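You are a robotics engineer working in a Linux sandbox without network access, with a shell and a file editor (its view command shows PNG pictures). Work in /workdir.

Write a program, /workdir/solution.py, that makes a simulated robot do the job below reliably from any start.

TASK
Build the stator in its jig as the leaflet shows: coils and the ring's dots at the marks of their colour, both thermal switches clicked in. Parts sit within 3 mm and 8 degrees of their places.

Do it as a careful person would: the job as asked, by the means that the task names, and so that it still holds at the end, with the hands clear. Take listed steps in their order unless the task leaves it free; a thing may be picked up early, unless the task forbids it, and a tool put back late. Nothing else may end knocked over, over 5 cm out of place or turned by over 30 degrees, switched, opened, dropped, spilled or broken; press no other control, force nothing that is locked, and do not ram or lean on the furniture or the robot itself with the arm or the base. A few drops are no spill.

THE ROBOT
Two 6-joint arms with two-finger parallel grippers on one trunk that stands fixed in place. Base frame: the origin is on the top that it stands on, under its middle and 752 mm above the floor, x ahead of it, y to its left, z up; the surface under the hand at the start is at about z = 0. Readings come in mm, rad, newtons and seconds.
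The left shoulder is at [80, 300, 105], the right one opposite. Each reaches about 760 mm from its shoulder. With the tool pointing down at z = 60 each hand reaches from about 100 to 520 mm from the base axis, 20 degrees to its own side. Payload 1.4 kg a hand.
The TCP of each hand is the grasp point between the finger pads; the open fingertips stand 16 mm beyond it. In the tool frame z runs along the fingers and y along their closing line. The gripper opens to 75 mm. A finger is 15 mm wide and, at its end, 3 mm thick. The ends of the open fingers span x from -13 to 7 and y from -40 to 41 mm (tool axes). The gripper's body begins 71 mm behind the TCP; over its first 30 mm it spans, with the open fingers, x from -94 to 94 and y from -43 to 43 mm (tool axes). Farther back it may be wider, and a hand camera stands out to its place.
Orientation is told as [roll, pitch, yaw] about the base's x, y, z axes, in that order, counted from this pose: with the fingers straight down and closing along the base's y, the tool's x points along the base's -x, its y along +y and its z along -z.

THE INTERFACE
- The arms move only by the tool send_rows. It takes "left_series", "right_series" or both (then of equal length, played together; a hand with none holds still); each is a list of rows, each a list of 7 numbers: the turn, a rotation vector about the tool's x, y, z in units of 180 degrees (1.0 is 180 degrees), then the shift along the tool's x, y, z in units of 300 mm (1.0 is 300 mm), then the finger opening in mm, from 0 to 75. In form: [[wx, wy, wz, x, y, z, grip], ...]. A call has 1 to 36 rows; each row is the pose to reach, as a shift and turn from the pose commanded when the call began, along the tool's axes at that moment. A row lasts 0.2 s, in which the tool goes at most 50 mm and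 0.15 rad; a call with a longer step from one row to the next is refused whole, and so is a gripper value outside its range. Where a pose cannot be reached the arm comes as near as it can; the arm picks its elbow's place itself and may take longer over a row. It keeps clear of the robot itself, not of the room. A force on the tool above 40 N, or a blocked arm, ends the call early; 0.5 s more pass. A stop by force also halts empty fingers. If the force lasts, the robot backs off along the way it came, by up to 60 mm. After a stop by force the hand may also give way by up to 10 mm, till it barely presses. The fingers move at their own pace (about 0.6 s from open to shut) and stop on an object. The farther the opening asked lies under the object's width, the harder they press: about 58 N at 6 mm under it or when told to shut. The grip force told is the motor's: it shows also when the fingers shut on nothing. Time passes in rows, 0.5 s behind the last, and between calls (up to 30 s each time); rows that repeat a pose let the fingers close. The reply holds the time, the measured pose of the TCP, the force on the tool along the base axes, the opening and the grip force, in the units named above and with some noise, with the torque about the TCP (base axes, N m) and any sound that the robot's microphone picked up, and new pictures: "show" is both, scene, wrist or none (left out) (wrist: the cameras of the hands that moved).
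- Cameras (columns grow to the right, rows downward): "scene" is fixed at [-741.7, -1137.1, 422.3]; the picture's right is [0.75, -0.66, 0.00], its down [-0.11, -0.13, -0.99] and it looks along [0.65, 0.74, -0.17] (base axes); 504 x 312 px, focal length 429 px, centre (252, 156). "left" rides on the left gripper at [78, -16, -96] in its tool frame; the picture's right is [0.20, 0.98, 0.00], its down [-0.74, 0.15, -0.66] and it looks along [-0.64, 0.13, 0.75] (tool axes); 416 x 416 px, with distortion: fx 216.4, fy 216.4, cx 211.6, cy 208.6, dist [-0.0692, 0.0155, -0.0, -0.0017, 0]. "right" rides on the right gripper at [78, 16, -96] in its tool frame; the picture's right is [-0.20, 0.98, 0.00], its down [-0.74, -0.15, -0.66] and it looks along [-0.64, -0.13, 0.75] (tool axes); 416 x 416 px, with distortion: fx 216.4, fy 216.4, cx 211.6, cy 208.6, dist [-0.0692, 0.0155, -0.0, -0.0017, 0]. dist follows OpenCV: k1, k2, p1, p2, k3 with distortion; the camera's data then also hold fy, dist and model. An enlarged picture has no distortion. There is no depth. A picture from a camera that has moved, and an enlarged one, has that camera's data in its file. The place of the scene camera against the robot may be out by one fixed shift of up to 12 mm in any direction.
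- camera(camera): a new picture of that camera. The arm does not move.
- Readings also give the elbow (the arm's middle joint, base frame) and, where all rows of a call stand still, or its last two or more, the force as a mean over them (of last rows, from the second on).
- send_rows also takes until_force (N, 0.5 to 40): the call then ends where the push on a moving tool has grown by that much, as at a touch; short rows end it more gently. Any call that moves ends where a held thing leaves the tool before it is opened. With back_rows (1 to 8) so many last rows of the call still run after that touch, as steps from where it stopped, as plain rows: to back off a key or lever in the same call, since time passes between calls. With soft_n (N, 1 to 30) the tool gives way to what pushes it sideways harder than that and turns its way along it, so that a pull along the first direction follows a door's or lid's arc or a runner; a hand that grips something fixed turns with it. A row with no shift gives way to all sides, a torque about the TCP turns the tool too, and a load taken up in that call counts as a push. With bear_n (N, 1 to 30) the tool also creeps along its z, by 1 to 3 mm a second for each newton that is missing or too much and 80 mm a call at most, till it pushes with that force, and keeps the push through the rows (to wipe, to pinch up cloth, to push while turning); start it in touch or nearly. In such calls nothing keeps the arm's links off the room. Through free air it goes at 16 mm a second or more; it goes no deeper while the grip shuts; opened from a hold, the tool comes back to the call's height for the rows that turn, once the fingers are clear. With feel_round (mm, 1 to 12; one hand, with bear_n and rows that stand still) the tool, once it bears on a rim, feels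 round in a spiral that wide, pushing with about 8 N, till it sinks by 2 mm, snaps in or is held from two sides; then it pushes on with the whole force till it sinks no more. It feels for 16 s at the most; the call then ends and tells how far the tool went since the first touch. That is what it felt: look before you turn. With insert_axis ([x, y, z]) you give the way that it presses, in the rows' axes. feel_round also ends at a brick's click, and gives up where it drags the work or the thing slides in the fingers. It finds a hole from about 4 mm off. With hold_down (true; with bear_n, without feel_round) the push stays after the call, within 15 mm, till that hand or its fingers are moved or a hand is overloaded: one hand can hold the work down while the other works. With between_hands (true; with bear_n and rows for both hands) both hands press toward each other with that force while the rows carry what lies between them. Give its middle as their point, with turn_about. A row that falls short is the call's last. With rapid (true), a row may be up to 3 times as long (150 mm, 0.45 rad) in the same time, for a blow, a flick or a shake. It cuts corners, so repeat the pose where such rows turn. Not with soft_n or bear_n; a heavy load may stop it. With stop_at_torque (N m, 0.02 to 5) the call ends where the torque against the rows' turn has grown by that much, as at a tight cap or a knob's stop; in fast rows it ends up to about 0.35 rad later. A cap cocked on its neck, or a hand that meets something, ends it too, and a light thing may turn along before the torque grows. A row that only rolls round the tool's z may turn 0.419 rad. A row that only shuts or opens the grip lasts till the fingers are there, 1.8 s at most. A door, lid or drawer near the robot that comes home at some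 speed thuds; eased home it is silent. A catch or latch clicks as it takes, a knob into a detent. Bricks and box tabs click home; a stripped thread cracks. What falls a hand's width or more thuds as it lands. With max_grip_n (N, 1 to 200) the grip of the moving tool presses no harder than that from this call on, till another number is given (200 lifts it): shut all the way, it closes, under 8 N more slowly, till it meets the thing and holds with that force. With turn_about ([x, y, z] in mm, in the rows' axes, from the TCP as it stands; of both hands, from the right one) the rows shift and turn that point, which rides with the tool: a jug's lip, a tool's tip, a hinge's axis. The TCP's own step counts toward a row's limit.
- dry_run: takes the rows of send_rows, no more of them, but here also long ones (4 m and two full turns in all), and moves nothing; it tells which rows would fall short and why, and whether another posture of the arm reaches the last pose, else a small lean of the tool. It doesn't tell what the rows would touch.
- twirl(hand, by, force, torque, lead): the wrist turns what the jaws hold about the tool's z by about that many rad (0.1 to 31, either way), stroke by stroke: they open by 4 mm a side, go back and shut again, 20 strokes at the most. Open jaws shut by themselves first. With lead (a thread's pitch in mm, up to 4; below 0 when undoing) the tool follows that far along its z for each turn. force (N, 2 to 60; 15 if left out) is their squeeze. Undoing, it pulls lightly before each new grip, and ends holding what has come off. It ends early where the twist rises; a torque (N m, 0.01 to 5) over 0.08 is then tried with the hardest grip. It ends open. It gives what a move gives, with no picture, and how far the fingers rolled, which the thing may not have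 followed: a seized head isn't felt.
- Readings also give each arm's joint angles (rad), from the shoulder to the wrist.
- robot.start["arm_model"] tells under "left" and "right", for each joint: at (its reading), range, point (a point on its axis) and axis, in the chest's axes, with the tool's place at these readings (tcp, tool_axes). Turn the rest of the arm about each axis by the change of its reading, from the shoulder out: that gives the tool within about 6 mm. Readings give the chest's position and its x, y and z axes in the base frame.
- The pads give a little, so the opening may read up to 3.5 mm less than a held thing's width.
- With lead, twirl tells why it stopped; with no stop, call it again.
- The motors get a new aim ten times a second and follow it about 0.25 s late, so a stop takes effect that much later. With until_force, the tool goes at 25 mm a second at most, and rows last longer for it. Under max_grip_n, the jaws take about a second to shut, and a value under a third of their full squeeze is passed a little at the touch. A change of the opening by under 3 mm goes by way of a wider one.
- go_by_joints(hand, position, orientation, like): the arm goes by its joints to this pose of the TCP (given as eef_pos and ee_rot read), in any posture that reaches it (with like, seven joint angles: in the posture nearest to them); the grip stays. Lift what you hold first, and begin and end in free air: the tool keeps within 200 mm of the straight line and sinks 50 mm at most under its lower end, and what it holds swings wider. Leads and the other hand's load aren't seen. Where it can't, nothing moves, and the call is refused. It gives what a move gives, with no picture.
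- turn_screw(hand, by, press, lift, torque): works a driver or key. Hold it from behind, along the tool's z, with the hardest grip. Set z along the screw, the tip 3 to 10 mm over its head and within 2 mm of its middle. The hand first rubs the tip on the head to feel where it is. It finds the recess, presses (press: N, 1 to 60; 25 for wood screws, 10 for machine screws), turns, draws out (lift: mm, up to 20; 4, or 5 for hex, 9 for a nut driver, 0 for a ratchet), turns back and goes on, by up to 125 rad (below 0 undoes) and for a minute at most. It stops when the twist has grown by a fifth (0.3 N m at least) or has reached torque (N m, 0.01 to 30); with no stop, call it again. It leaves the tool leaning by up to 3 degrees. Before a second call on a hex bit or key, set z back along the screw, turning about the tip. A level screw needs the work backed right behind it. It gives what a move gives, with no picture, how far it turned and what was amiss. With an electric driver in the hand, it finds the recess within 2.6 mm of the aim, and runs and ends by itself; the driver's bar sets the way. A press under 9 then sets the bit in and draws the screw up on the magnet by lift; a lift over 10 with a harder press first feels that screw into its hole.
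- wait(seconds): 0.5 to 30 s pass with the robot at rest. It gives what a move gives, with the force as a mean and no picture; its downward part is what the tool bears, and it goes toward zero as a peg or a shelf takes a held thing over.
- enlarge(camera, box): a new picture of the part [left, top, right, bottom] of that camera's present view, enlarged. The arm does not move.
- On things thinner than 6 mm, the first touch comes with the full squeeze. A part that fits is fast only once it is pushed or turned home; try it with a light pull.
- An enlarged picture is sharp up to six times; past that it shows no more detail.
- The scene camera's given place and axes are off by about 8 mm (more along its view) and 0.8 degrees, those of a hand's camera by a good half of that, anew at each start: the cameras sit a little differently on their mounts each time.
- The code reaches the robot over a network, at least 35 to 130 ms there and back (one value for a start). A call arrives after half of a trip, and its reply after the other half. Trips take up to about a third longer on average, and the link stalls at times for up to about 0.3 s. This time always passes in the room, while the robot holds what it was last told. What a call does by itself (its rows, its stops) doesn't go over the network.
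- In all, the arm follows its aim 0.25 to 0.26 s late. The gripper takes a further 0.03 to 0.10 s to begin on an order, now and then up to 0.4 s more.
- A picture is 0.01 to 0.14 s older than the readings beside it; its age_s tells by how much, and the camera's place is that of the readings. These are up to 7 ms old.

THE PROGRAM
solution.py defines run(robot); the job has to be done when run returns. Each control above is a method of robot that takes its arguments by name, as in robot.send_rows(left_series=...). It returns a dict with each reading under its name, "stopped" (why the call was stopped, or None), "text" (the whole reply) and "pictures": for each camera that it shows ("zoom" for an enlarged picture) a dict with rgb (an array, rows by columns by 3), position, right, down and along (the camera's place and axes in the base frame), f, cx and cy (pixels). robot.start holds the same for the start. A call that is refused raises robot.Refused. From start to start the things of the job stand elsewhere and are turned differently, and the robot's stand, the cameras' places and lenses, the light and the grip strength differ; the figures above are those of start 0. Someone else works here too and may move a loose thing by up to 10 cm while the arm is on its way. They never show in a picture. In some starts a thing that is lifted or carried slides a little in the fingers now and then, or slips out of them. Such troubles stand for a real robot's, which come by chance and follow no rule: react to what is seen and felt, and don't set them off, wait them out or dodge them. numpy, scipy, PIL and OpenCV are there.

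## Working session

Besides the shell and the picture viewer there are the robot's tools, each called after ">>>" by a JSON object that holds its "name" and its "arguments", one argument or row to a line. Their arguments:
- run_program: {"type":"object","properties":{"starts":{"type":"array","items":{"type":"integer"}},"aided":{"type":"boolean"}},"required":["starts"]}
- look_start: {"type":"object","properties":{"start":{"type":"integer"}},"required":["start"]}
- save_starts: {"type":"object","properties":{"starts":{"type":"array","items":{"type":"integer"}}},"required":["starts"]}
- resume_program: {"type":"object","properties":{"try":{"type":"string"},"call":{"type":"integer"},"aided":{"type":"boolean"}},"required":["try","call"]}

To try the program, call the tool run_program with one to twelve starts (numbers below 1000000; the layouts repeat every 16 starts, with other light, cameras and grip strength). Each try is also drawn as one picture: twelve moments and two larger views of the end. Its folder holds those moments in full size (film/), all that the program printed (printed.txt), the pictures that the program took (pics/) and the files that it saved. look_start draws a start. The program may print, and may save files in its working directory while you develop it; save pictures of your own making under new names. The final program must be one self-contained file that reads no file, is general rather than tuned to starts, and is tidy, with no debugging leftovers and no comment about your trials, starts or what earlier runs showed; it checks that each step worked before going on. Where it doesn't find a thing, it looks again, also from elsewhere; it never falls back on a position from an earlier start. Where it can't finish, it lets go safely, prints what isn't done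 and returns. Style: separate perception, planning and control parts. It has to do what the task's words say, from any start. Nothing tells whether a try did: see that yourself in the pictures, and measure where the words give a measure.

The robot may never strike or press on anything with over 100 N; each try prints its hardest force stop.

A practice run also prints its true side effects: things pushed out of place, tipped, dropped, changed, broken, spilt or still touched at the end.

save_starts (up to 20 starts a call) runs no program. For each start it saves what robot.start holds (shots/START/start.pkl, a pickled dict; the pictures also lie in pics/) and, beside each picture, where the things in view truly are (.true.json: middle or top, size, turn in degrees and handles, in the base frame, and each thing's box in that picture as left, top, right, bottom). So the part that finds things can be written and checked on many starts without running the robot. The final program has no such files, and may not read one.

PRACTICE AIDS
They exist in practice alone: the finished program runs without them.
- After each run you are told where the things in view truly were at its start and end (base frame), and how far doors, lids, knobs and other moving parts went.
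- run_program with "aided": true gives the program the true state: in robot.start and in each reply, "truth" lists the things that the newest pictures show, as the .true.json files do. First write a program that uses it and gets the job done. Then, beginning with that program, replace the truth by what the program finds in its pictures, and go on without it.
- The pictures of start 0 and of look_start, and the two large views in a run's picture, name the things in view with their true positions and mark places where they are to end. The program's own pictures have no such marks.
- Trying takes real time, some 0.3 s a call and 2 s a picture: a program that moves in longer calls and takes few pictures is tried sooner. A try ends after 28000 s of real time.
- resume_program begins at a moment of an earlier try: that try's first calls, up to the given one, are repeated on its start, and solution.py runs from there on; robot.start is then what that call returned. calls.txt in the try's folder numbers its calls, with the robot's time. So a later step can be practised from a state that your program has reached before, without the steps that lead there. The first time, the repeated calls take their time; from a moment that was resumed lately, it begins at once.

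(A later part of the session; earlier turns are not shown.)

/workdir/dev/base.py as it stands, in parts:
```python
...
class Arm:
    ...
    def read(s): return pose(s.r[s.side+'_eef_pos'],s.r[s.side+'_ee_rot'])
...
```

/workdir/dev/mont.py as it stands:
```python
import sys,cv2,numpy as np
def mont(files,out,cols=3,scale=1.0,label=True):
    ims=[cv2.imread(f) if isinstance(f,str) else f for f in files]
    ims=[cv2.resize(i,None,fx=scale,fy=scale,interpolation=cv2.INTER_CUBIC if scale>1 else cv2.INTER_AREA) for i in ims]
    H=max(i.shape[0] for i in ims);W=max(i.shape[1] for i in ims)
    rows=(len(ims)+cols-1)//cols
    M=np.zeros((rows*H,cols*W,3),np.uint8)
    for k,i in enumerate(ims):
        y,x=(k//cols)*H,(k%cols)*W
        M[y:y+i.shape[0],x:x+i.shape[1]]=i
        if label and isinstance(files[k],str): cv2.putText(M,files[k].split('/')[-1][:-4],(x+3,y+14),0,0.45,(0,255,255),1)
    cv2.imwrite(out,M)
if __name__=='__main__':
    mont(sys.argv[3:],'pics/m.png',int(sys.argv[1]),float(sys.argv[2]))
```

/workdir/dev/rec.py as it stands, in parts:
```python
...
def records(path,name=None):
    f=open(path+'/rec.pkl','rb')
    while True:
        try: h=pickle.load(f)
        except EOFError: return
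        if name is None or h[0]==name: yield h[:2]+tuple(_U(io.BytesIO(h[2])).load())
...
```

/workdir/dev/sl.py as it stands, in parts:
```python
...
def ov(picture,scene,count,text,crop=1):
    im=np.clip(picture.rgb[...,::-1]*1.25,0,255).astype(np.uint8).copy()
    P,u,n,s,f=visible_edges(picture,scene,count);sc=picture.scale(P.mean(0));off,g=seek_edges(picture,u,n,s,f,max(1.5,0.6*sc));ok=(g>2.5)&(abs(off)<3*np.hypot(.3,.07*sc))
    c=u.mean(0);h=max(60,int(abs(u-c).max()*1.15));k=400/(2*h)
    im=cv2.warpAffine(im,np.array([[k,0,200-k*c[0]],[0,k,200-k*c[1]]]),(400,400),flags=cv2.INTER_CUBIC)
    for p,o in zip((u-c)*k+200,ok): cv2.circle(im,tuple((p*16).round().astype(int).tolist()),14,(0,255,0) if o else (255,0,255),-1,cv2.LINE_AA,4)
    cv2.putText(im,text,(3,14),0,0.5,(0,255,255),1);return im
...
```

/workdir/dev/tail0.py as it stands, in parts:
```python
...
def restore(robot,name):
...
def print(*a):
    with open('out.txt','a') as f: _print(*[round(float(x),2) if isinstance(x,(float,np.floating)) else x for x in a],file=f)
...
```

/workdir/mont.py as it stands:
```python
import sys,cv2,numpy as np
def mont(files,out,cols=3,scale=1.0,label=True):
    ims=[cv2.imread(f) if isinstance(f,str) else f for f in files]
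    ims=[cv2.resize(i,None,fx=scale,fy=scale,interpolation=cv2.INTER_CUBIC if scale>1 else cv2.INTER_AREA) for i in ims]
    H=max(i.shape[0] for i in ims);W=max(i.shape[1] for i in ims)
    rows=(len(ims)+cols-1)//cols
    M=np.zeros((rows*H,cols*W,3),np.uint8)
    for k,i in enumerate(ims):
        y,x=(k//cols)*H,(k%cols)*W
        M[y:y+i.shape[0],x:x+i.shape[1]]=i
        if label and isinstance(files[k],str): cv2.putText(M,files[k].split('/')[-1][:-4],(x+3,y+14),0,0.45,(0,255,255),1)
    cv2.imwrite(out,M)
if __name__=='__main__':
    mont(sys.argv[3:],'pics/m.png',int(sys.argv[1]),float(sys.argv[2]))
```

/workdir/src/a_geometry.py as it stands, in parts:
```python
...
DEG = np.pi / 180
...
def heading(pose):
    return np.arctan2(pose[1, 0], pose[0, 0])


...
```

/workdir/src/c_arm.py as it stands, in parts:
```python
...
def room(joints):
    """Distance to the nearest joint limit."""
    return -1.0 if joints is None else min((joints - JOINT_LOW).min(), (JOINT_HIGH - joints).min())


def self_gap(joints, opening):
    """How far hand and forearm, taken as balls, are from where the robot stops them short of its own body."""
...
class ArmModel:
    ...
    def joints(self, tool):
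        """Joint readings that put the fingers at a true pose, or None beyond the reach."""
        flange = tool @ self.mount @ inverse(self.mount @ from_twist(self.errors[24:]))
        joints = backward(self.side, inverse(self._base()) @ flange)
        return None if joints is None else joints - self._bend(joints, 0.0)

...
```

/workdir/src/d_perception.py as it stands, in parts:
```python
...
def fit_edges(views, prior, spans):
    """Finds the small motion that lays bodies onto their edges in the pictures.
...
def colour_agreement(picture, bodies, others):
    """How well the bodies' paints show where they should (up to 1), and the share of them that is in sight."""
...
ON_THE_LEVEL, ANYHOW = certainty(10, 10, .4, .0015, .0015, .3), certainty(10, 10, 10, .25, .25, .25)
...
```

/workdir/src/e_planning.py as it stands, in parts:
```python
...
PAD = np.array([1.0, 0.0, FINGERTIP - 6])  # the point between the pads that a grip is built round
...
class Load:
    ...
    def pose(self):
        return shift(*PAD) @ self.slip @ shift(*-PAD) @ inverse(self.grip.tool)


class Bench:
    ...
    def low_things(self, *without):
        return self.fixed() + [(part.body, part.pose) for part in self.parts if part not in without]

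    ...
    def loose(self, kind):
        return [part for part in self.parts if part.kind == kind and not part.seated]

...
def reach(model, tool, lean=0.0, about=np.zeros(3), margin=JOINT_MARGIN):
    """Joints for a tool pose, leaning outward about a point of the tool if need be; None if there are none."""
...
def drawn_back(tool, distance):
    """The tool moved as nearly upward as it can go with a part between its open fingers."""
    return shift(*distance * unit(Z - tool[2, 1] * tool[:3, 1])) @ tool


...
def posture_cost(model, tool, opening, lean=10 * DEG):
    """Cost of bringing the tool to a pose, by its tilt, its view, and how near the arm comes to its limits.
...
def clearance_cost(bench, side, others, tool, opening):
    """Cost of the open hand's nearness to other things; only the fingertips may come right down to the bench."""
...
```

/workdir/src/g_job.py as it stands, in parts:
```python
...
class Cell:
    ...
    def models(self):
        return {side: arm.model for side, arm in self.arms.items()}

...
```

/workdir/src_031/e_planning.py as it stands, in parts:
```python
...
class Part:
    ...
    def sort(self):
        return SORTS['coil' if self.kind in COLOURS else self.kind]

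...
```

>>> {"name": "run_program", "arguments": {
  "starts": [14,9,11,12,6]
}}

```text
start 14: the program ran to its end; ended at 2276 s after 889 calls; force stops 0; side effects: none; picture: runs/041_start14/film.png
truly, at the start (base frame, mm): stator yoke middle [341.0, -19.0, 14.0], turned -39.0 degrees; red coil middle [306.0, -192.0, 32.0], turned 160.0 degrees; slot wedge middle [587.0, -233.0, 33.0], turned 45.0 degrees; slot wedge middle [612.0, -259.0, 33.0], turned 45.0 degrees; blue coil middle [148.0, -121.0, 32.0], turned -46.0 degrees; slot wedge middle [638.0, -284.0, 33.0], turned 45.0 degrees; red coil middle [313.0, 148.0, 32.0], turned 155.0 degrees; slot wedge middle [663.0, -310.0, 33.0], turned 45.0 degrees; yellow coil middle [271.0, -132.0, 32.0], turned 117.0 degrees; slot wedge middle [689.0, -335.0, 33.0], turned 45.0 degrees; blue coil middle [58.0, -137.0, 32.0], turned 22.0 degrees; slot wedge middle [714.0, -361.0, 33.0], turned 45.0 degrees; link ring middle [425.0, -351.0, 12.0], turned -83.0 degrees; thermal switch middle [475.0, -440.0, 12.0], turned -148.0 degrees; thermal switch middle [389.0, -488.0, 12.0], turned 26.0 degrees; wire spool middle [424.0, 382.0, 50.0], turned -80.0 degrees
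truly, at the end (base frame, mm): stator yoke middle [417.0, -163.0, 31.0], turned -45.0 degrees; red coil middle [439.0, -186.0, 40.0], turned -42.0 degrees; slot wedge middle [395.0, -186.0, 37.0], turned 46.0 degrees; yellow coil middle [386.0, -171.0, 40.0], turned -166.0 degrees; slot wedge middle [387.0, -155.0, 37.0], turned -13.0 degrees; blue coil middle [408.0, -194.0, 40.0], turned -105.0 degrees; slot wedge middle [425.0, -194.0, 37.0], turned 106.0 degrees; red coil middle [394.0, -140.0, 40.0], turned 135.0 degrees; slot wedge middle [447.0, -171.0, 37.0], turned 166.0 degrees; yellow coil middle [449.0, -153.0, 40.0], turned 15.0 degrees; slot wedge middle [689.0, -336.0, 33.0], turned 45.0 degrees; blue coil middle [426.0, -131.0, 40.0], turned 74.0 degrees; slot wedge middle [714.0, -361.0, 33.0], turned 45.0 degrees; link ring middle [425.0, -351.0, 12.0], turned -83.0 degrees; thermal switch middle [475.0, -440.0, 12.0], turned -148.0 degrees; thermal switch middle [389.0, -488.0, 12.0], turned 26.0 degrees
463 wedge no grip [('r', array([ 681., -308.,   91.]))]
466 wedge it is not where it was [('r', array([ 680., -335.,  107.]))]
569 wedge no grip [('r', array([ 675., -312.,   95.]))]
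572 wedge it is not where it was [('r', array([ 679., -336.,   91.]))]
627 wedge there is no way to carry it [('l', array([389., 288., 159.]))]
764 wedge it is nowhere to be seen [('r', array([ -23., -244.,  127.]))]
889 wedge it is nowhere to be seen [('r', array([ -19., -237.,  127.]))]
CRASH 889 SystemError('dev abort')
SystemError: dev abort

start 9: the program ran to its end; ended at 1600 s after 697 calls; force stops 0; side effects: none; picture: runs/041_start9/film.png
truly, at the start (base frame, mm): stator yoke middle [388.0, 147.0, 14.0], turned 74.0 degrees; red coil middle [187.0, -7.0, 32.0], turned 101.0 degrees; slot wedge middle [400.0, -230.0, 33.0], turned 0.0 degrees; yellow coil middle [470.0, 337.0, 32.0], turned 160.0 degrees; slot wedge middle [400.0, -266.0, 33.0], turned 0.0 degrees; blue coil middle [267.0, 129.0, 32.0], turned -10.0 degrees; slot wedge middle [400.0, -302.0, 33.0], turned 0.0 degrees; red coil middle [301.0, 266.0, 32.0], turned 99.0 degrees; slot wedge middle [400.0, -338.0, 33.0], turned 0.0 degrees; yellow coil middle [188.0, 174.0, 32.0], turned 172.0 degrees; slot wedge middle [400.0, -374.0, 33.0], turned 0.0 degrees; blue coil middle [304.0, 326.0, 32.0], turned 118.0 degrees; slot wedge middle [400.0, -410.0, 33.0], turned 0.0 degrees; link ring middle [179.0, -270.0, 12.0], turned 17.0 degrees; thermal switch middle [292.0, -428.0, 12.0], turned 34.0 degrees; thermal switch middle [257.0, -486.0, 12.0], turned 142.0 degrees
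truly, at the end (base frame, mm): stator yoke middle [330.0, -60.0, 31.0], turned 31.0 degrees; yellow coil middle [358.0, -77.0, 40.0], turned -29.0 degrees; blue coil middle [302.0, -77.0, 40.0], turned -150.0 degrees; slot wedge middle [314.0, -34.0, 37.0], turned 120.0 degrees; red coil middle [329.0, -28.0, 40.0], turned 91.0 degrees; yellow coil middle [302.0, -44.0, 40.0], turned 151.0 degrees; slot wedge middle [298.0, -61.0, 37.0], turned 1.0 degrees; blue coil middle [358.0, -44.0, 40.0], turned 31.0 degrees; link ring middle [331.0, -61.0, 72.0], turned -89.0 degrees; thermal switch middle [303.0, -61.0, 88.0], turned 90.0 degrees
412 blue it does not go in [('r', array([308., -77., 138.]))]
the stator is built

start 11: the program ran to its end; ended at 1709 s after 720 calls; force stops 0; side effects: none; picture: runs/041_start11/film.png
truly, at the start (base frame, mm): stator yoke middle [376.0, 212.0, 14.0], turned -83.0 degrees; red coil middle [189.0, 121.0, 32.0], turned 141.0 degrees; slot wedge middle [400.0, -130.0, 33.0], turned 0.0 degrees; yellow coil middle [320.0, 500.0, 32.0], turned -64.0 degrees; slot wedge middle [400.0, -166.0, 33.0], turned 0.0 degrees; blue coil middle [307.0, 349.0, 32.0], turned -109.0 degrees; slot wedge middle [400.0, -202.0, 33.0], turned 0.0 degrees; red coil middle [523.0, 320.0, 32.0], turned 153.0 degrees; slot wedge middle [400.0, -238.0, 33.0], turned 0.0 degrees; yellow coil middle [212.0, 190.0, 32.0], turned -101.0 degrees; slot wedge middle [400.0, -274.0, 33.0], turned 0.0 degrees; slot wedge middle [400.0, -310.0, 33.0], turned 0.0 degrees; link ring middle [155.0, -101.0, 12.0], turned -36.0 degrees; thermal switch middle [463.0, -275.0, 12.0], turned -3.0 degrees; thermal switch middle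 [240.0, -367.0, 12.0], turned -138.0 degrees; wire spool middle [700.0, -420.0, 50.0], turned -82.0 degrees
truly, at the end (base frame, mm): stator yoke middle [330.0, 40.0, 31.0], turned -150.0 degrees; red coil middle [330.0, 73.0, 40.0], turned 90.0 degrees; slot wedge middle [362.0, 39.0, 37.0], turned 0.0 degrees; yellow coil middle [302.0, 57.0, 40.0], turned 151.0 degrees; slot wedge middle [347.0, 68.0, 37.0], turned 60.0 degrees; blue coil middle [302.0, 24.0, 40.0], turned -150.0 degrees; slot wedge middle [299.0, 40.0, 37.0], turned 0.0 degrees; red coil middle [330.0, 8.0, 40.0], turned -90.0 degrees; slot wedge middle [314.0, 13.0, 37.0], turned 60.0 degrees; yellow coil middle [358.0, 24.0, 40.0], turned -30.0 degrees; slot wedge middle [346.0, 13.0, 37.0], turned -60.0 degrees; blue coil middle [358.0, 57.0, 40.0], turned 30.0 degrees; slot wedge middle [447.0, -293.0, 14.0], turned 179.0 degrees; link ring middle [155.0, -101.0, 12.0], turned -36.0 degrees; thermal switch middle [463.0, -275.0, 12.0], turned -3.0 degrees; thermal switch middle [240.0, -367.0, 12.0], turned -138.0 degrees
266 yellow there is no way to carry it [('l', array([363.,  32., 103.]))]
548 wedge it is nowhere to be seen [('r', array([ 473., -413.,  153.]))]
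720 wedge there is no way to carry it [('r', array([375.,  45., 103.]))]
CRASH 720 SystemError('dev abort')
SystemError: dev abort

start 12: the program ran to its end; ended at 1827 s after 724 calls; force stops 0; side effects: none; picture: runs/041_start12/film.png
truly, at the start (base frame, mm): stator yoke middle [503.0, 281.0, 14.0], turned 167.0 degrees; slot wedge middle [400.0, -230.0, 33.0], turned 0.0 degrees; yellow coil middle [425.0, 388.0, 32.0], turned -65.0 degrees; slot wedge middle [400.0, -266.0, 33.0], turned 0.0 degrees; blue coil middle [156.0, 180.0, 32.0], turned -15.0 degrees; slot wedge middle [400.0, -302.0, 33.0], turned 0.0 degrees; red coil middle [459.0, 117.0, 32.0], turned -3.0 degrees; slot wedge middle [400.0, -338.0, 33.0], turned 0.0 degrees; yellow coil middle [341.0, 242.0, 32.0], turned 157.0 degrees; slot wedge middle [400.0, -374.0, 33.0], turned 0.0 degrees; blue coil middle [303.0, 368.0, 32.0], turned 146.0 degrees; slot wedge middle [400.0, -410.0, 33.0], turned 0.0 degrees; link ring middle [230.0, -190.0, 12.0], turned 69.0 degrees; thermal switch middle [270.0, -318.0, 12.0], turned 63.0 degrees; leaflet middle [568.0, -144.0, 133.0], turned -93.0 degrees; wire spool middle [720.0, 320.0, 50.0], turned -125.0 degrees
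truly, at the end (base frame, mm): stator yoke middle [330.0, -60.0, 31.0], turned 90.0 degrees; red coil middle [329.0, -28.0, 40.0], turned 90.0 degrees; yellow coil middle [358.0, -76.0, 40.0], turned -31.0 degrees; blue coil middle [357.0, -43.0, 40.0], turned 30.0 degrees; slot wedge middle [338.0, -44.0, 55.0], turned 56.0 degrees; red coil middle [329.0, -92.0, 40.0], turned -89.0 degrees; yellow coil middle [302.0, -44.0, 40.0], turned 150.0 degrees; blue coil middle [301.0, -76.0, 40.0], turned -149.0 degrees; link ring middle [230.0, -190.0, 12.0], turned 69.0 degrees; leaflet middle [568.0, -144.0, 133.0], turned -93.0 degrees
369 wedge no grip [('r', array([316., -90., 111.]))]
369 wedge there is no way to carry it [('r', array([316., -90., 111.]))]
546 wedge it is nowhere to be seen [('r', array([184., -28., 150.]))]
724 wedge it is nowhere to be seen [('r', array([187., -30., 152.]))]
CRASH 724 SystemError('dev abort')
SystemError: dev abort

start 6: the program ran to its end; ended at 1234 s after 518 calls; force stops 0; side effects: none; picture: runs/041_start6/film.png
truly, at the start (base frame, mm): stator yoke middle [397.0, 98.0, 14.0], turned 77.0 degrees; red coil middle [171.0, -34.0, 32.0], turned -41.0 degrees; slot wedge middle [400.0, -230.0, 33.0], turned 0.0 degrees; yellow coil middle [300.0, 385.0, 32.0], turned 108.0 degrees; slot wedge middle [400.0, -266.0, 33.0], turned 0.0 degrees; blue coil middle [228.0, 248.0, 32.0], turned 2.0 degrees; slot wedge middle [400.0, -302.0, 33.0], turned 0.0 degrees; red coil middle [230.0, 98.0, 32.0], turned -60.0 degrees; slot wedge middle [400.0, -338.0, 33.0], turned 0.0 degrees; yellow coil middle [293.0, 189.0, 32.0], turned 20.0 degrees; slot wedge middle [400.0, -374.0, 33.0], turned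 0.0 degrees; blue coil middle [293.0, 315.0, 32.0], turned 157.0 degrees; slot wedge middle [400.0, -410.0, 33.0], turned 0.0 degrees; link ring middle [291.0, -186.0, 12.0], turned -136.0 degrees; thermal switch middle [349.0, -400.0, 12.0], turned -164.0 degrees; leaflet middle [624.0, -126.0, 133.0], turned -98.0 degrees
truly, at the end (base frame, mm): stator yoke middle [330.0, -59.0, 31.0], turned 30.0 degrees; yellow coil middle [302.0, -43.0, 40.0], turned 150.0 degrees; blue coil middle [302.0, -76.0, 40.0], turned -151.0 degrees; slot wedge middle [347.0, -87.0, 37.0], turned -60.0 degrees; red coil middle [330.0, -92.0, 40.0], turned -90.0 degrees; slot wedge middle [314.0, -31.0, 37.0], turned 120.0 degrees; yellow coil middle [358.0, -76.0, 40.0], turned -30.0 degrees; slot wedge middle [298.0, -59.0, 37.0], turned 0.0 degrees; blue coil middle [358.0, -43.0, 40.0], turned 30.0 degrees; slot wedge middle [314.0, -87.0, 37.0], turned 60.0 degrees; link ring middle [330.0, -59.0, 72.0], turned -91.0 degrees; thermal switch middle [125.0, -235.0, 12.0], turned -83.0 degrees; thermal switch middle [302.0, -59.0, 88.0], turned -90.0 degrees
496 switch there is no way to carry it [('r', array([306., -58., 136.]))]
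512 switch there is no way to carry it [('r', array([ 181., -257.,  128.]))]
518 switch there is no way to carry it [('r', array([ 181., -254.,  128.]))]
CRASH 518 SystemError('dev abort')
SystemError: dev abort
```

```bash
cd /workdir; grep -v -E "world|guide|offset" runs/041_start6/out.txt | tail -42 | head -32 | cut -c1-190; ls runs/041_start6/*.pkl | tail -4
```

```text
 inspect 0.75 [ 0.   -0.21  0.44  0.02  0.01  0.1 ]
 at grip [ 1.99  1.1   0.61 -0.31  0.47 -0.04]
   slips 22.4 0.45 0.56 0.5 0 0.57 0.5 1 
 hold 0.56 [ 0.53 -0.17 -0.05 -0.15 -0.   -0.07] [ 2.52 -0.17  0.56 -0.15  0.47 -0.07] width 7.0
   slips 22.4 0.62 0.63 0.5 0 0.64 0.5 1 
 hold 0.79 [ 0.42 -0.01 -0.03 -0.04  0.   -0.  ] [ 2.94 -0.18  0.53 -0.19  0.47 -0.07] width 7.0
TEXT 489 ['heard: snap'] ['heard']
 seated 0.88 [-1.07  0.18  1.27  0.07 -0.21  0.19] [0.69 0.88]
# 496 done switch 79 870
switch: there is no way to carry it
 examine switch [ 129.83 -235.46   12.  ] 0.82 (array([ 128.95, -234.89,   11.67]), array([ 0., -0.,  1.]), np.float64(97.03359267063782)) 512
switch: there is no way to carry it
 examine switch [ 129.65 -234.8    12.  ] 0.81 (array([ 128.98, -235.1 ,   11.51]), array([-0.,  0.,  1.]), np.float64(97.4526055440471)) 518
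switch: there is no way to carry it
Traceback (most recent call last):
  File "solution.py", line 2250, in assemble
    carry(cell, kind)
    ~~~~~^^^^^^^^^^^^
  File "solution.py", line 2220, in carry
    raise Failure('there is no way to carry it')
<run_path>.Failure: there is no way to carry it

During handling of the above exception, another exception occurred:

Traceback (most recent call last):
  File "solution.py", line 2405, in run
    try: build(robot)
         ~~~~~^^^^^^^
  File "solution.py", line 2278, in run
    assemble(cell)
    ~~~~~~~~^^^^^^
  File "solution.py", line 2253, in assemble
runs/041_start6/state496.pkl
runs/041_start6/state512.pkl
runs/041_start6/state518.pkl
runs/041_start6/state98.pkl
```

```bash
cd /workdir && cat > dev/t7.py <<'E'
exec(open('/workdir/dev/sl.py').read())
cell=restore(None,'/workdir/runs/041_start6/state496.pkl');b=cell.bench;p=b.loose('switch')[0];print(p.centre,heading(p.pose)/DEG)
for side,m in cell.models.items():
  for g in p.sort.grips:
    tool=p.pose@g.tool;tilt=np.arccos(-tool[2,2])/DEG
    if tilt>75: continue
    j=m.joints(tool);j2=reach(m,drawn_back(tool,30),10*DEG,PAD)
    if j is None or room(j)<-0.15: continue
    print(side,g.width,g.is_sideways,tool[:3,2],'room %.2f'%room(j),j,'self %.0f'%self_gap(j,g.width+10),None if j2 is None else round(self_gap(j2,g.width+10)),'cost %.1f %.1f'%(posture_cost(m,tool,g.width+10),clearance_cost(b,side,b.low_things(p),tool,g.width+10)))
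E
python3 dev/t7.py
```

```text
Traceback (most recent call last):
  File "/workdir/dev/t7.py", line 2, in <module>
    cell=restore(None,'/workdir/runs/041_start6/state496.pkl');b=cell.bench;p=b.loose('switch')[0];print(p.centre,heading(p.pose)/DEG)
                                                                              ~~~~~~~~~~~~~~~~~^^^
IndexError: list index out of range
```

```bash
cd /workdir && grep -E "^switch \[" runs/041_start6/out.txt; sed -i "s/p=b.loose('switch')\[0\]/p=Part('switch',SWITCH,shift(129,-235)@turn(Z,97*DEG));b.parts.append(p)/" dev/t7.py && python3 dev/t7.py; cat dev/sc6.py | head -40
```

```text
switch [ 356.71 -398.86   12.  ] [ 354.17 -399.87   -0.34] 17 0.87
switch [ 800.96 -244.53   12.  ] [ 757.18 -254.35   -0.02] 89 0.54
switch [ 897.92 -267.79   12.  ] [ 820.41 -289.52   -0.  ] 0 0.0
[ 129.  -235.    11.6] 97.0
left 7.9 False [ 0.04 -0.34 -0.94] room 0.40 [ 1.45  1.04  0.62  1.13  1.57 -0.04] self -33 -30 cost inf inf
left 7.9 False [ 0.06 -0.5  -0.87] room 0.85 [ 1.45  0.77  1.15  0.69  1.57 -0.04] self -24 -23 cost inf inf
left 7.9 False [ 0.08 -0.64 -0.77] room 1.20 [ 1.45  0.63  1.48  0.33  1.57 -0.03] self -14 -13 cost inf inf
left 7.9 False [ 0.09 -0.76 -0.64] room 1.31 [ 1.45  0.53  1.74 -0.01  1.57 -0.03] self -8 -2 cost inf inf
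left 7.9 False [ 0.11 -0.86 -0.5 ] room 1.11 [ 1.45  0.5   1.95 -0.35  1.57 -0.03] self -13 9 cost inf inf
left 7.9 True [ 0.09 -0.7  -0.71] room 1.39 [ 1.45  0.56  1.65  0.15  1.57 -0.03] self -8 -5 cost inf inf
left 7.9 True [ 0.09 -0.76 -0.64] room 1.29 [ 1.45  0.52  1.77 -0.02  1.57 -0.03] self -10 1 cost inf inf
left 7.9 True [ 0.1  -0.81 -0.57] room 1.18 [ 1.45  0.5   1.87 -0.19  1.57 -0.03] self -12 7 cost inf inf
left 7.9 True [ 0.11 -0.86 -0.5 ] room 1.09 [ 1.45  0.49  1.97 -0.37  1.57 -0.03] self -13 10 cost inf inf
left 7.9 True [ 0.11 -0.9  -0.42] room 0.99 [ 1.45  0.49  2.05 -0.54  1.58 -0.03] self -14 9 cost inf inf
left 7.9 True [ 0.11 -0.93 -0.34] room 0.81 [ 1.45  0.51  2.12 -0.72  1.58 -0.02] self -14 7 cost inf inf
right 7.9 False [ 0.  0. -1.] room 0.43 [ 1.05 -0.54  2.59  1.11  1.59 -0.65] self -15 -12 cost inf 0.0
right 7.9 False [-0.02  0.17 -0.98] room 0.41 [ 0.87 -0.71  2.64  1.12  1.46 -0.82] self -25 -22 cost inf 0.0
right 7.9 False [ 0.02 -0.17 -0.98] room 0.41 [ 1.17 -0.35  2.54  1.12  1.68 -0.53] self -12 -2 cost inf 0.0
right 7.9 False [-0.04  0.34 -0.94] room 0.38 [ 0.6  -0.83  2.68  1.16  1.28 -1.07] self -32 -31 cost inf 0.0
right 7.9 False [ 0.04 -0.34 -0.94] room 0.38 [ 1.25 -0.15  2.47  1.15  1.74 -0.43] self -10 3 cost inf 0.0
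right 7.9 False [-0.06  0.5  -0.87] room 0.29 [ 0.24 -0.84  2.7   1.25  1.07 -1.43] self -33 -38 cost inf 0.0
right 7.9 False [ 0.06 -0.5  -0.87] room 0.34 [ 1.3   0.05  2.4   1.2   1.79 -0.35] self -8 3 cost inf 0.0
right 7.9 False [-0.08  0.64 -0.77] room 0.16 [-0.13 -0.7   2.71  1.37  0.93 -1.9 ] self -38 None cost inf 0.0
right 7.9 False [ 0.08 -0.64 -0.77] room 0.29 [ 1.34  0.24  2.33  1.25  1.83 -0.29] self -3 3 cost inf 0.0
right 7.9 False [ 0.  0. -1.] room 0.24 [ 0.31 -0.81  2.69  1.3   1.6   1.75] self -53 -46 cost inf 0.0
right 7.9 False [ 0.02 -0.17 -0.98] room -0.05 [ 0.65 -0.72  2.64  1.33  1.75  2.11] self -48 None cost inf 0.0
right 7.9 False [-0.02  0.17 -0.98] room 0.26 [-0.07 -0.79  2.72  1.28  1.43  1.37] self -54 -51 cost inf 0.0
right 7.9 False [-0.04  0.34 -0.94] room 0.29 [-0.38 -0.64  2.75  1.25  1.3   1.04] self -49 -53 cost inf 0.0
right 7.9 False [-0.06  0.5  -0.87] room 0.29 [-0.59 -0.42  2.76  1.2   1.22  0.78] self -41 -50 cost inf 0.0
right 7.9 False [-0.08  0.64 -0.77] room 0.30 [-0.73 -0.16  2.75  1.15  1.17  0.59] self -31 -45 cost inf 0.0
right 15.8 True [ 0.7   0.09 -0.71] room 0.24 [ 2.65 -0.12  2.82  1.14  2.03 -0.46] self -76 -55 cost inf inf
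right 15.8 True [ 0.76  0.09 -0.64] room 0.25 [ 2.69  0.04  2.8   1.1   2.04 -0.4 ] self -74 -62 cost inf inf
right 15.8 True [ 0.81  0.1  -0.57] room 0.27 [ 2.72  0.19  2.78  1.07  2.05 -0.33] self -72 -69 cost inf inf
right 15.8 True [ 0.86  0.11 -0.5 ] room 0.28 [ 2.74  0.34  2.76  1.04  2.06 -0.28] self -72 -72 cost inf inf
right 15.8 True [ 0.9   0.11 -0.42] room 0.26 [ 2.76  0.48  2.73  1.03  2.07 -0.23] self -72 -72 cost inf inf
right 15.8 True [ 0.93  0.11 -0.34] room 0.25 [ 2.77  0.61  2.69  1.03  2.08 -0.18] self -72 -72 cost inf inf
right 15.8 True [ 0.7   0.09 -0.71] room 0.03 [ 2.03 -0.77  2.77  1.47  2.33  2.03] self -40 None cost inf 0.0
right 15.8 True [-0.7  -0.09 -0.71] room 0.22 [0.37 0.41 2.22 1.32 1.43 0.17] self 26 26 cost inf inf
right 15.8 True [-0.76 -0.09 -0.64] room 0.18 [0.36 0.49 2.19 1.35 1.42 0.15] self 28 26 cost inf inf
right 15.8 True [-0.81 -0.1  -0.57] room 0.14 [0.36 0.58 2.15 1.39 1.41 0.13] self 29 25 cost inf inf
right 15.8 True [-0.86 -0.11 -0.5 ] room 0.10 [0.35 0.67 2.11 1.43 1.41 0.11] self 30 22 cost inf inf
right 15.8 True [-0.9  -0.11 -0.42] room 0.06 [0.35 0.75 2.08 1.47 1.4  0.09] self 30 None cost inf inf
right 15.8 True [-0.93 -0.11 -0.34] room 0.02 [0.35 0.83 2.05 1.51 1.39 0.07] self 30 None cost inf inf
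right 7.9 True [-0.09  0.7  -0.71] room -0.12 [-0.33 -0.55  2.72  1.42  0.91 -2.18] self -42 None cost inf 0.0
right 7.9 True [ 0.09 -0.7  -0.71] room 0.26 [ 1.36  0.35  2.28  1.28  1.84 -0.25] self 1 5 cost inf inf
right 7.9 True [ 0.09 -0.76 -0.64] room 0.22 [ 1.37  0.44  2.25  1.31  1.85 -0.22] self 3 6 cost inf inf
right 7.9 True [ 0.1  -0.81 -0.57] room 0.19 [ 1.38  0.53  2.21  1.35  1.86 -0.2 ] self 5 6 cost inf inf
right 7.9 True [ 0.11 -0.86 -0.5 ] room 0.15 [ 1.39  0.62  2.18  1.39  1.87 -0.17] self 7 7 cost inf inf
right 7.9 True [ 0.11 -0.9  -0.42] room 0.11 [ 1.39  0.71  2.15  1.42  1.88 -0.14] self 7 5 cost inf inf
right 7.9 True [ 0.11 -0.93 -0.34] room 0.07 [ 1.39  0.79  2.11  1.46  1.89 -0.12] self 6 None cost inf inf
right 7.9 True [-0.09  0.7  -0.71] room 0.32 [-0.79  0.    2.73  1.12  1.17  0.5 ] self -25 -44 cost inf inf
right 7.9 True [-0.09  0.76 -0.64] room 0.34 [-0.83  0.14  2.71  1.1   1.15  0.43] self -27 -44 cost inf inf
right 7.9 True [-0.1   0.81 -0.57] room 0.36 [-0.85  0.27  2.69  1.09  1.14  0.37] self -32 -42 cost inf inf
right 7.9 True [-0.11  0.86 -0.5 ] room 0.39 [-0.87  0.4   2.66  1.08  1.12  0.32] self -33 -39 cost inf inf
right 7.9 True [-0.11  0.9  -0.42] room 0.42 [-0.89  0.53  2.63  1.09  1.11  0.27] self -32 -34 cost inf inf
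right 7.9 True [-0.11  0.93 -0.34] room 0.44 [-0.9   0.65  2.6   1.09  1.1   0.22] self -32 -29 cost inf inf
exec(open('/workdir/dev/sl.py').read())
from scipy.optimize import least_squares
D=pickle.load(open('/workdir/dev/D.pkl','rb'))+pickle.load(open('/workdir/dev/D2.pkl','rb'))
rows=[];kind=[]
for side,a,b in D:
    if b is None: rows.append(chain('left',a)[:2]);kind.append(0)
    elif np.linalg.norm(forward(side,a)[:3,3]-forward(side,b)[:3,3])<15: rows.append(chain('left',(a+b)/2)[:2]);kind.append(1)
T=np.array([r[0] for r in rows]);Pj=np.array([r[1] for r in rows]);kind=np.array(kind);print(len(T),kind.sum())
def seg(p,a,b):
    d=b-a;t=np.clip(((p-a)*d).sum(-1)/(d*d).sum(-1),0,1);return np.linalg.norm(p-a-t[...,None]*d,axis=-1)
S0=np.array([[0,40,0,12],[0,-40,0,12],[-10,46,-65,22],[-10,-46,-65,22],[82,-19,-120,22],[-55,0,-80,55],[-50,0,-175,40]],float)
def sbox(p,c,h):
    d=abs(p-c)-h;return np.linalg.norm(np.maximum(d,0),axis=-1)+np.minimum(d.max(-1),0)
names='ru rs sz bhx bhy bh fx fr fh mx0 mx1 rm rfore'.split()
x0=np.r_[S0.ravel(),42,45,115,40,100,64, 30,50,70, 30,-100,22, 35]
def dists(x):
    S=x[:S0.size].reshape(-1,4);ru,rs,sz,bhx,bhy,bh,fx,fr,fh,mx0,mx1,rm,rf=x[S0.size:]
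    p=np.einsum('nij,kj->nki',T[:,:3,:3],S[:,:3])+T[:,None,:3,3]
    fore=Pj[:,None,3]+(Pj[:,None,2]-Pj[:,None,3])*np.linspace(0,1,6)[:,None]
    p=np.concatenate([p,fore],1);R=np.r_[S[:,3],[rf]*6]
    base=sbox(p,np.array([60,300,0]),np.array([bhx,bhy,bh]))
    sh=np.linalg.norm(p-Pj[:,None,1]*(1,1,0)-(0,0,sz),axis=-1)-rs
    up=seg(p,Pj[:,None,1],Pj[:,None,2])-ru;up[:,len(S):]=999
    foot=seg(p,np.array([fx,0,-50.]),np.array([fx,0,fh-fr]))-fr
    mast=seg(p,np.array([mx0,0,0.]),np.array([mx1,0,500.]))-rm
    return np.stack([base,sh,up,foot,mast],1)-R
def res(x):
    d=dists(x).min((1,2));return np.r_[np.where(kind==1,d,np.minimum(d,0)),(x-x0)*np.r_[[.5]*S0.size,[.2]*len(names)]]
r=least_squares(res,x0,loss='soft_l1',f_scale=8);x=r.x
print(x[:S0.size].reshape(-1,4).round(),dict(zip(names,x[S0.size:].round().tolist())))
d=dists(x);m=d.min((1,2));which=d.reshape(len(d),-1).argmin(1);K=d.shape[2]
for b in range(5):
    s=(which//K==b)&(kind==1)
    if s.any(): print(b,s.sum(),np.percentile(m[s],[0,1,5,25,50,75,95,99,100]).round(),np.bincount(which[s]%K))
print(np.percentile(m[kind==0],[0,1,5,25]))
for i in np.argsort(-m*kind)[:12]: print(m[i].round(),divmod(int(which[i]),K),T[i,:3,3].round(),T[i,:3,2].round(1),T[i,:3,0].round(1),Pj[i,4].round())
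```

```bash
cd /workdir && grep -E "^==|OWN|examine|^[a-z]+:|^ width|^#|down|touched|again" runs/041_start11/out.txt | cut -c1-200 | sed -e 's/np.float64//; s/array//g; s/  */ /g' | head -90
```

```text
# 99 survey set() 26 124
== yoke left 0.49 True 0 [380.84 216.06 13.84] [ 0. 0. -1.] 11 99
OWN DROP yoke 6 19 [381.55 191.49 95.74]
yoke: own drop
 examine yoke [366.46 134.71 24. ] 0.69 (([381.76, 192.27, 13.83]), ([-0., -0., 1.]), (27.26790039894008)) 117
== yoke left 0.5 True 0 [381.76 192.27 13.83] [ 0. -0. -1.] 11 117
# 141 done yoke 47 210
== red left 0.77 True 0 [195.44 124.15 31.45] [ 0. 0. -1.] 12 141
OWN DROP red 17 26 [278.88 97.9 116.41]
red: own drop
 examine red [283.06 92.88 30. ] 0.73 (([278.38, 97.34, 40.95]), ([-0., -0., 1.]), (110.70567048794913)) 159
== red left 0.84 True 0 [278.38 97.34 40.95] [-0. 0. -1.] 12 159
# 197 done red 55 293
== red left 2.87 True 0 [524.51 326.39 31.6 ] [-0. 0. -1.] 18 197
# 224 done red 58 339
== yellow left 1.34 True 0 [320.14 503.69 31.52] [-0.17 -0. -0.98] 12 224
OWN DROP yellow 35 46 [415.56 172.57 118.48]
yellow: own drop
 examine yellow [364.08 243.55 30. ] 0.58 (([375.35, 249.35, 11.91]), ([0.51, 0.86, 0.01]), (136.54985640556154)) 242
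== yellow left 1.27 True 0 [216.61 192.86 31.44] [-0.17 0. -0.98] 12 242
# 266 done yellow 74 432
yellow: there is no way to carry it
 examine yellow [379.24 264.8 30. ] 0.64 (([375.26, 249.05, 12.74]), ([0.48, 0.88, 0. ]), (136.15819092001237)) 272
== yellow left 17.35 False 0 [375.26 249.05 12.74] [ 0. -0.48 -0.88] 26.4 272
 touched [-1.56 -1.95 0.96 0.5 -0.17 -0.07]
 down [ 0.84 0.26 -1.03 0.03 -0.24 -0.29]
== yellow left 10.5 False 0 [180. 40. 13.01] [-0.5 -0.48 -0.72] 18 293
 touched [ 2.25 -1.05 -0.32 0.2 0.18 -0.48]
 down [ 0.51 0.54 -0.27 0.64 -0.5 -0.42]
== yellow left 1.79 True 0 [440. 220. 31.5] [ 0. 0. -1.] 18 314
# 341 done yellow 155 654
== blue left 0.9 True 0 [176.57 470.97 31.27] [-0. 0. -1.] 12 341
# 368 done blue 158 703
== blue left 1.2 True 0 [309.38 352.57 31.59] [-0. 0. -1.] 12 368
# 397 done blue 160 751
== wedge right 1.89 True 0 [ 410.08 -303.56 33.08] [ 0. -0. -1.] 4.6 397
OWN DROP wedge 9 44 [ 408.99 -285.63 112.25]
wedge: own drop
 examine wedge [ 462.43 -290.06 12. ] 0.17 (([ 458.18, -287.71, 15.32]), ([-1. , -0. , -0.07]), (179.30143756999576)) 421
 examine wedge [ 385.18 -205.79 19.77] 0.0 False 432
 examine wedge [542.06 -83.83 12. ] 0.0 False 439
 examine wedge [ 200.79 -116.02 22.14] 0.0 False 444
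 examine wedge [ -94.65 -138.85 12. ] 0.0 False 463
 examine wedge [-56.88 110.15 12. ] 0.0 False 468
 examine wedge [ 482.91 -297.08 12. ] 0.14 (([ 458.07, -287.72, 15.17]), ([-1. , -0. , -0.07]), (178.78526415038985)) 483
 examine wedge [ 383.41 -230.46 19.34] 0.0 False 489
 examine wedge [-54.55 -95.58 12. ] 0.0 False 495
 examine wedge [-100.01 129.51 12. ] 0.0 False 500
 examine wedge [-162.94 221.44 12. ] 0.0 False 504
 examine wedge [-59.62 485.39 12. ] 0.26 (([-95.61, 422.69, 30.68]), ([-0.04, 0.14, 0.99]), (154.59539805552882)) 511
 examine wedge [-60.04 171.44 12. ] 0.01 (([-58.05, 206.83, 14.06]), ([ 0.06, -0.95, 0.31]), (-9.334828497364025)) 519
 examine wedge [-61.94 228.29 12. ] 0.3 (([-70.93, 270.46, 14.07]), ([-0.86, -0.51, -0.04]), (-3.110266294957676)) 525
 examine wedge [ -56.89 -155.86 12. ] 0.0 False 536
 examine wedge [ -58. -183.16 12. ] 0.0 False 542
wedge: it is nowhere to be seen
 examine wedge [ 388.38 -224.31 22.71] 0.0 False 559
 examine wedge [ 461.51 -289.95 12. ] 0.16 (([ 458.13, -287.51, 15.36]), ([-1. , -0. , -0.07]), (178.67557164977907)) 563
 examine wedge [ 385.19 -202.39 22.07] 0.68 (([ 582.79, -207.39, 16.51]), ([-0.97, 0.2 , 0.13]), (-42.580612042648355)) 574
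== wedge right 1.91 True 0 [ 410.12 -269.23 33.14] [ 0. -0. -1.] 4.6 574
# 609 done wedge 306 1281
== wedge right 2.83 True 0 [ 409.65 -233.08 33.06] [-0.17 -0. -0.98] 4.6 609
# 638 done wedge 312 1390
== wedge right 2.88 True 0 [ 408.85 -197.15 33.48] [-0.17 -0. -0.98] 4.6 638
# 666 done wedge 317 1483
== wedge right 2.95 True 0 [ 408.16 -161.44 33.81] [-0.34 -0. -0.94] 4.6 666
# 694 done wedge 321 1562
== wedge right 3.06 True 0 [ 407.73 -123.58 32.97] [-0.34 -0. -0.94] 4.6 694
# 720 done wedge 324 1623
wedge: there is no way to carry it
```

```bash
cd /workdir && grep -E "^==|OWN|examine|^[a-z]+:|^ width|down|touched|again" runs/041_start12/out.txt | cut -c1-200 | sed -e 's/np.float64//; s/array//g; s/  */ /g' | head -40
```

```text
== yoke left 0.86 True 0 [509.08 281.88 13.49] [-0. 0. -1.] 11 102
== red left 1.28 True 0 [282.89 165.28 30.73] [-0.17 -0. -0.98] 12 129
== red left 2.08 True 0 [465.3 118. 30.6] [-0.34 0. -0.94] 12 157
== yellow left 2.15 True 0 [431.09 389.31 31.05] [-0.34 0. -0.94] 12 188
== yellow left 2.23 True 0 [346.06 242.67 31.64] [-0.17 0. -0.98] 12 219
== blue left 3.15 True 0 [309.16 368.21 31.2 ] [-0.34 0. -0.94] 18 243
OWN DROP blue 13 30 [368.97 289.42 132.02]
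blue: own drop
 examine blue [311.52 214.09 30. ] 0.76 (([321.7 , 230.72, 14.9 ]), ([-0.91, -0.4 , 0. ]), (146.73304448351672)) 261
== blue left 3.42 True 0 [163.33 181.45 31.08] [-0.34 0. -0.94] 18 261
== blue right 10.65 False 0 [321.7 230.72 14.9 ] [-0.59 0.4 -0.7 ] 12 285
 down [-2.54 -0.32 -0.35 -0.14 0.43 -0.13]
== blue right 2.2 True 0 [ 320. -260. 31.5] [-0.17 0. -0.98] 12 307
== wedge right 1.83 True 0 [ 407.5 -301.08 32.41] [-0.17 0. -0.98] 4.6 337
OWN DROP wedge 23 23 [353.78 -32.8 109.46]
wedge: own drop
 examine wedge [349.47 -43.69 59.65] 0.47 (([344.85, -43.8 , 56.16]), ([-0.94, 0.02, -0.34]), (-124.15827871443423)) 355
== wedge right 5.84 True 0 [344.85 -43.8 56.16] [-0.64 0.02 -0.77] 4.6 355
 width 0.0
wedge: no grip
wedge: there is no way to carry it
 examine wedge [349.5 -40.09 57.12] 0.16 (([351.21, -32.15, 33.96]), ([ 0.02, -0.02, 1. ]), (-128.37723133492273)) 375
 examine wedge [ 402.25 -235.63 24.34] 0.06 (([ 406.71, -260.75, 51.62]), ([ 0.57, -0.33, -0.76]), (-66.98967971231497)) 379
 examine wedge [ 439.31 -250.88 12. ] 0.52 (([ 480.69, -295.96, 14.15]), ([ 0.49, -0.85, -0.21]), (-2.233105176893334)) 383
 examine wedge [305.25 -60.14 36.7 ] 0.0 False 387
 examine wedge [ 415.78 -293.96 24.31] 0.24 (([ 488.25, -325.87, 18.32]), ([ 0.34, -0.89, 0.31]), (-28.04067165114779)) 395
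 examine wedge [ 384.83 -308.02 18.54] 0.22 (([ 404.87, -335.17, 50.14]), ([ 0.03, -0. , -1. ]), (11.337976610437655)) 399
 examine wedge [ 416.89 -254.23 24.33] 0.42 (([ 477.56, -237.76, 21.67]), ([ 0.54, -0.67, 0.51]), (-1.8549008221292436)) 407
 examine wedge [334.9 -75.74 53.1 ] 0.29 (([ 493.71, -127.41, 5.94]), ([ 0.18, -0.98, 0.01]), (-10.746091990111621)) 416
 examine wedge [ 413.75 -319.79 24.29] 0.12 (([ 405.09, -333.43, 50.57]), ([0., 0., 1.]), (19.898791327412606)) 421
 examine wedge [ 49.11 -209.2 12. ] 0.0 False 426
 examine wedge [355. -92.56 32.64] 0.0 False 438
 examine wedge [-56.74 111.43 12. ] 0.36 (([-71.55, 98.15, 7.02]), ([-0.67, 0.74, -0. ]), (0.11345588555428554)) 446
 examine wedge [ -92.94 -134.51 12. ] 0.0 False 451
 examine wedge [-204.33 -305.46 12. ] 0.0 False 456
 examine wedge [ 418.76 -365.33 24.28] 0.0 False 466
 examine wedge [ 418.39 -406.53 24.26] 0.0 False 470
 examine wedge [ 415.13 -343.64 24.29] 0.22 (([ 476.07, -345.03, 30.46]), ([-0.33, 0.05, -0.94]), (-80.77369502404446)) 476
 examine wedge [ -56.93 -112.21 12. ] 0.0 False 486
 examine wedge [-94.83 134.28 12. ] 0.0 False 491
```

```bash
cd /workdir && cat > dev/t8.py <<'E'
exec(open('/workdir/dev/sl.py').read())
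ims=[]
for run,calls in eval(sys.argv[1]).items():
  for name,n,a,k,r in records('/workdir/runs/'+run,'locate_anyhow'):
    if n in calls:
        ps,body,others=a[0],a[1],a[-1]
        for p in ps:
            try: ims.append(ov(p,[(body,r[0])]+others+p.hand,1,'%d %.2f'%(n,r[1])))
            except Exception as e: ims.append(cv2.resize(np.clip(p.rgb[...,::-1]*1.2,0,255).astype(np.uint8),(400,400)))
            if r[0] is not None: print(n,np.array(colour_agreement(p,[(body,r[0])],others+p.hand)),fit_edges([(p,r[0],[(body,np.eye(4))],others+p.hand)],ANYHOW,(0.6,))[2])
mont(ims,'/workdir/pics/m.png',4,1)
E
python3 dev/t8.py "{'041_start11':[421,574],'041_start12':[355,375,383,407]}"
```

```text
421 [0.33 0.97] 0.9873853211009174
421 [-0.06  0.99] 0.9604296212549462
574 [0.93 0.85] 0.6819703491152558
574 [0. 0.] 0.0
355 [0.19 0.95] 0.7526817640047676
355 [0.45 0.8 ] 0.8744534665833854
383 [0.9  0.85] 0.535828025477707
383 [0.81 1.  ] 0.34055354993983156
407 [0.5 1. ] 0.453551912568306
407 [0.5 1. ] 0.6252144082332762<string>:16: RuntimeWarning: Mean of empty slice.
numpy/_core/_methods.py:136: RuntimeWarning: invalid value encountered in divide
  ret = um.true_divide(
```

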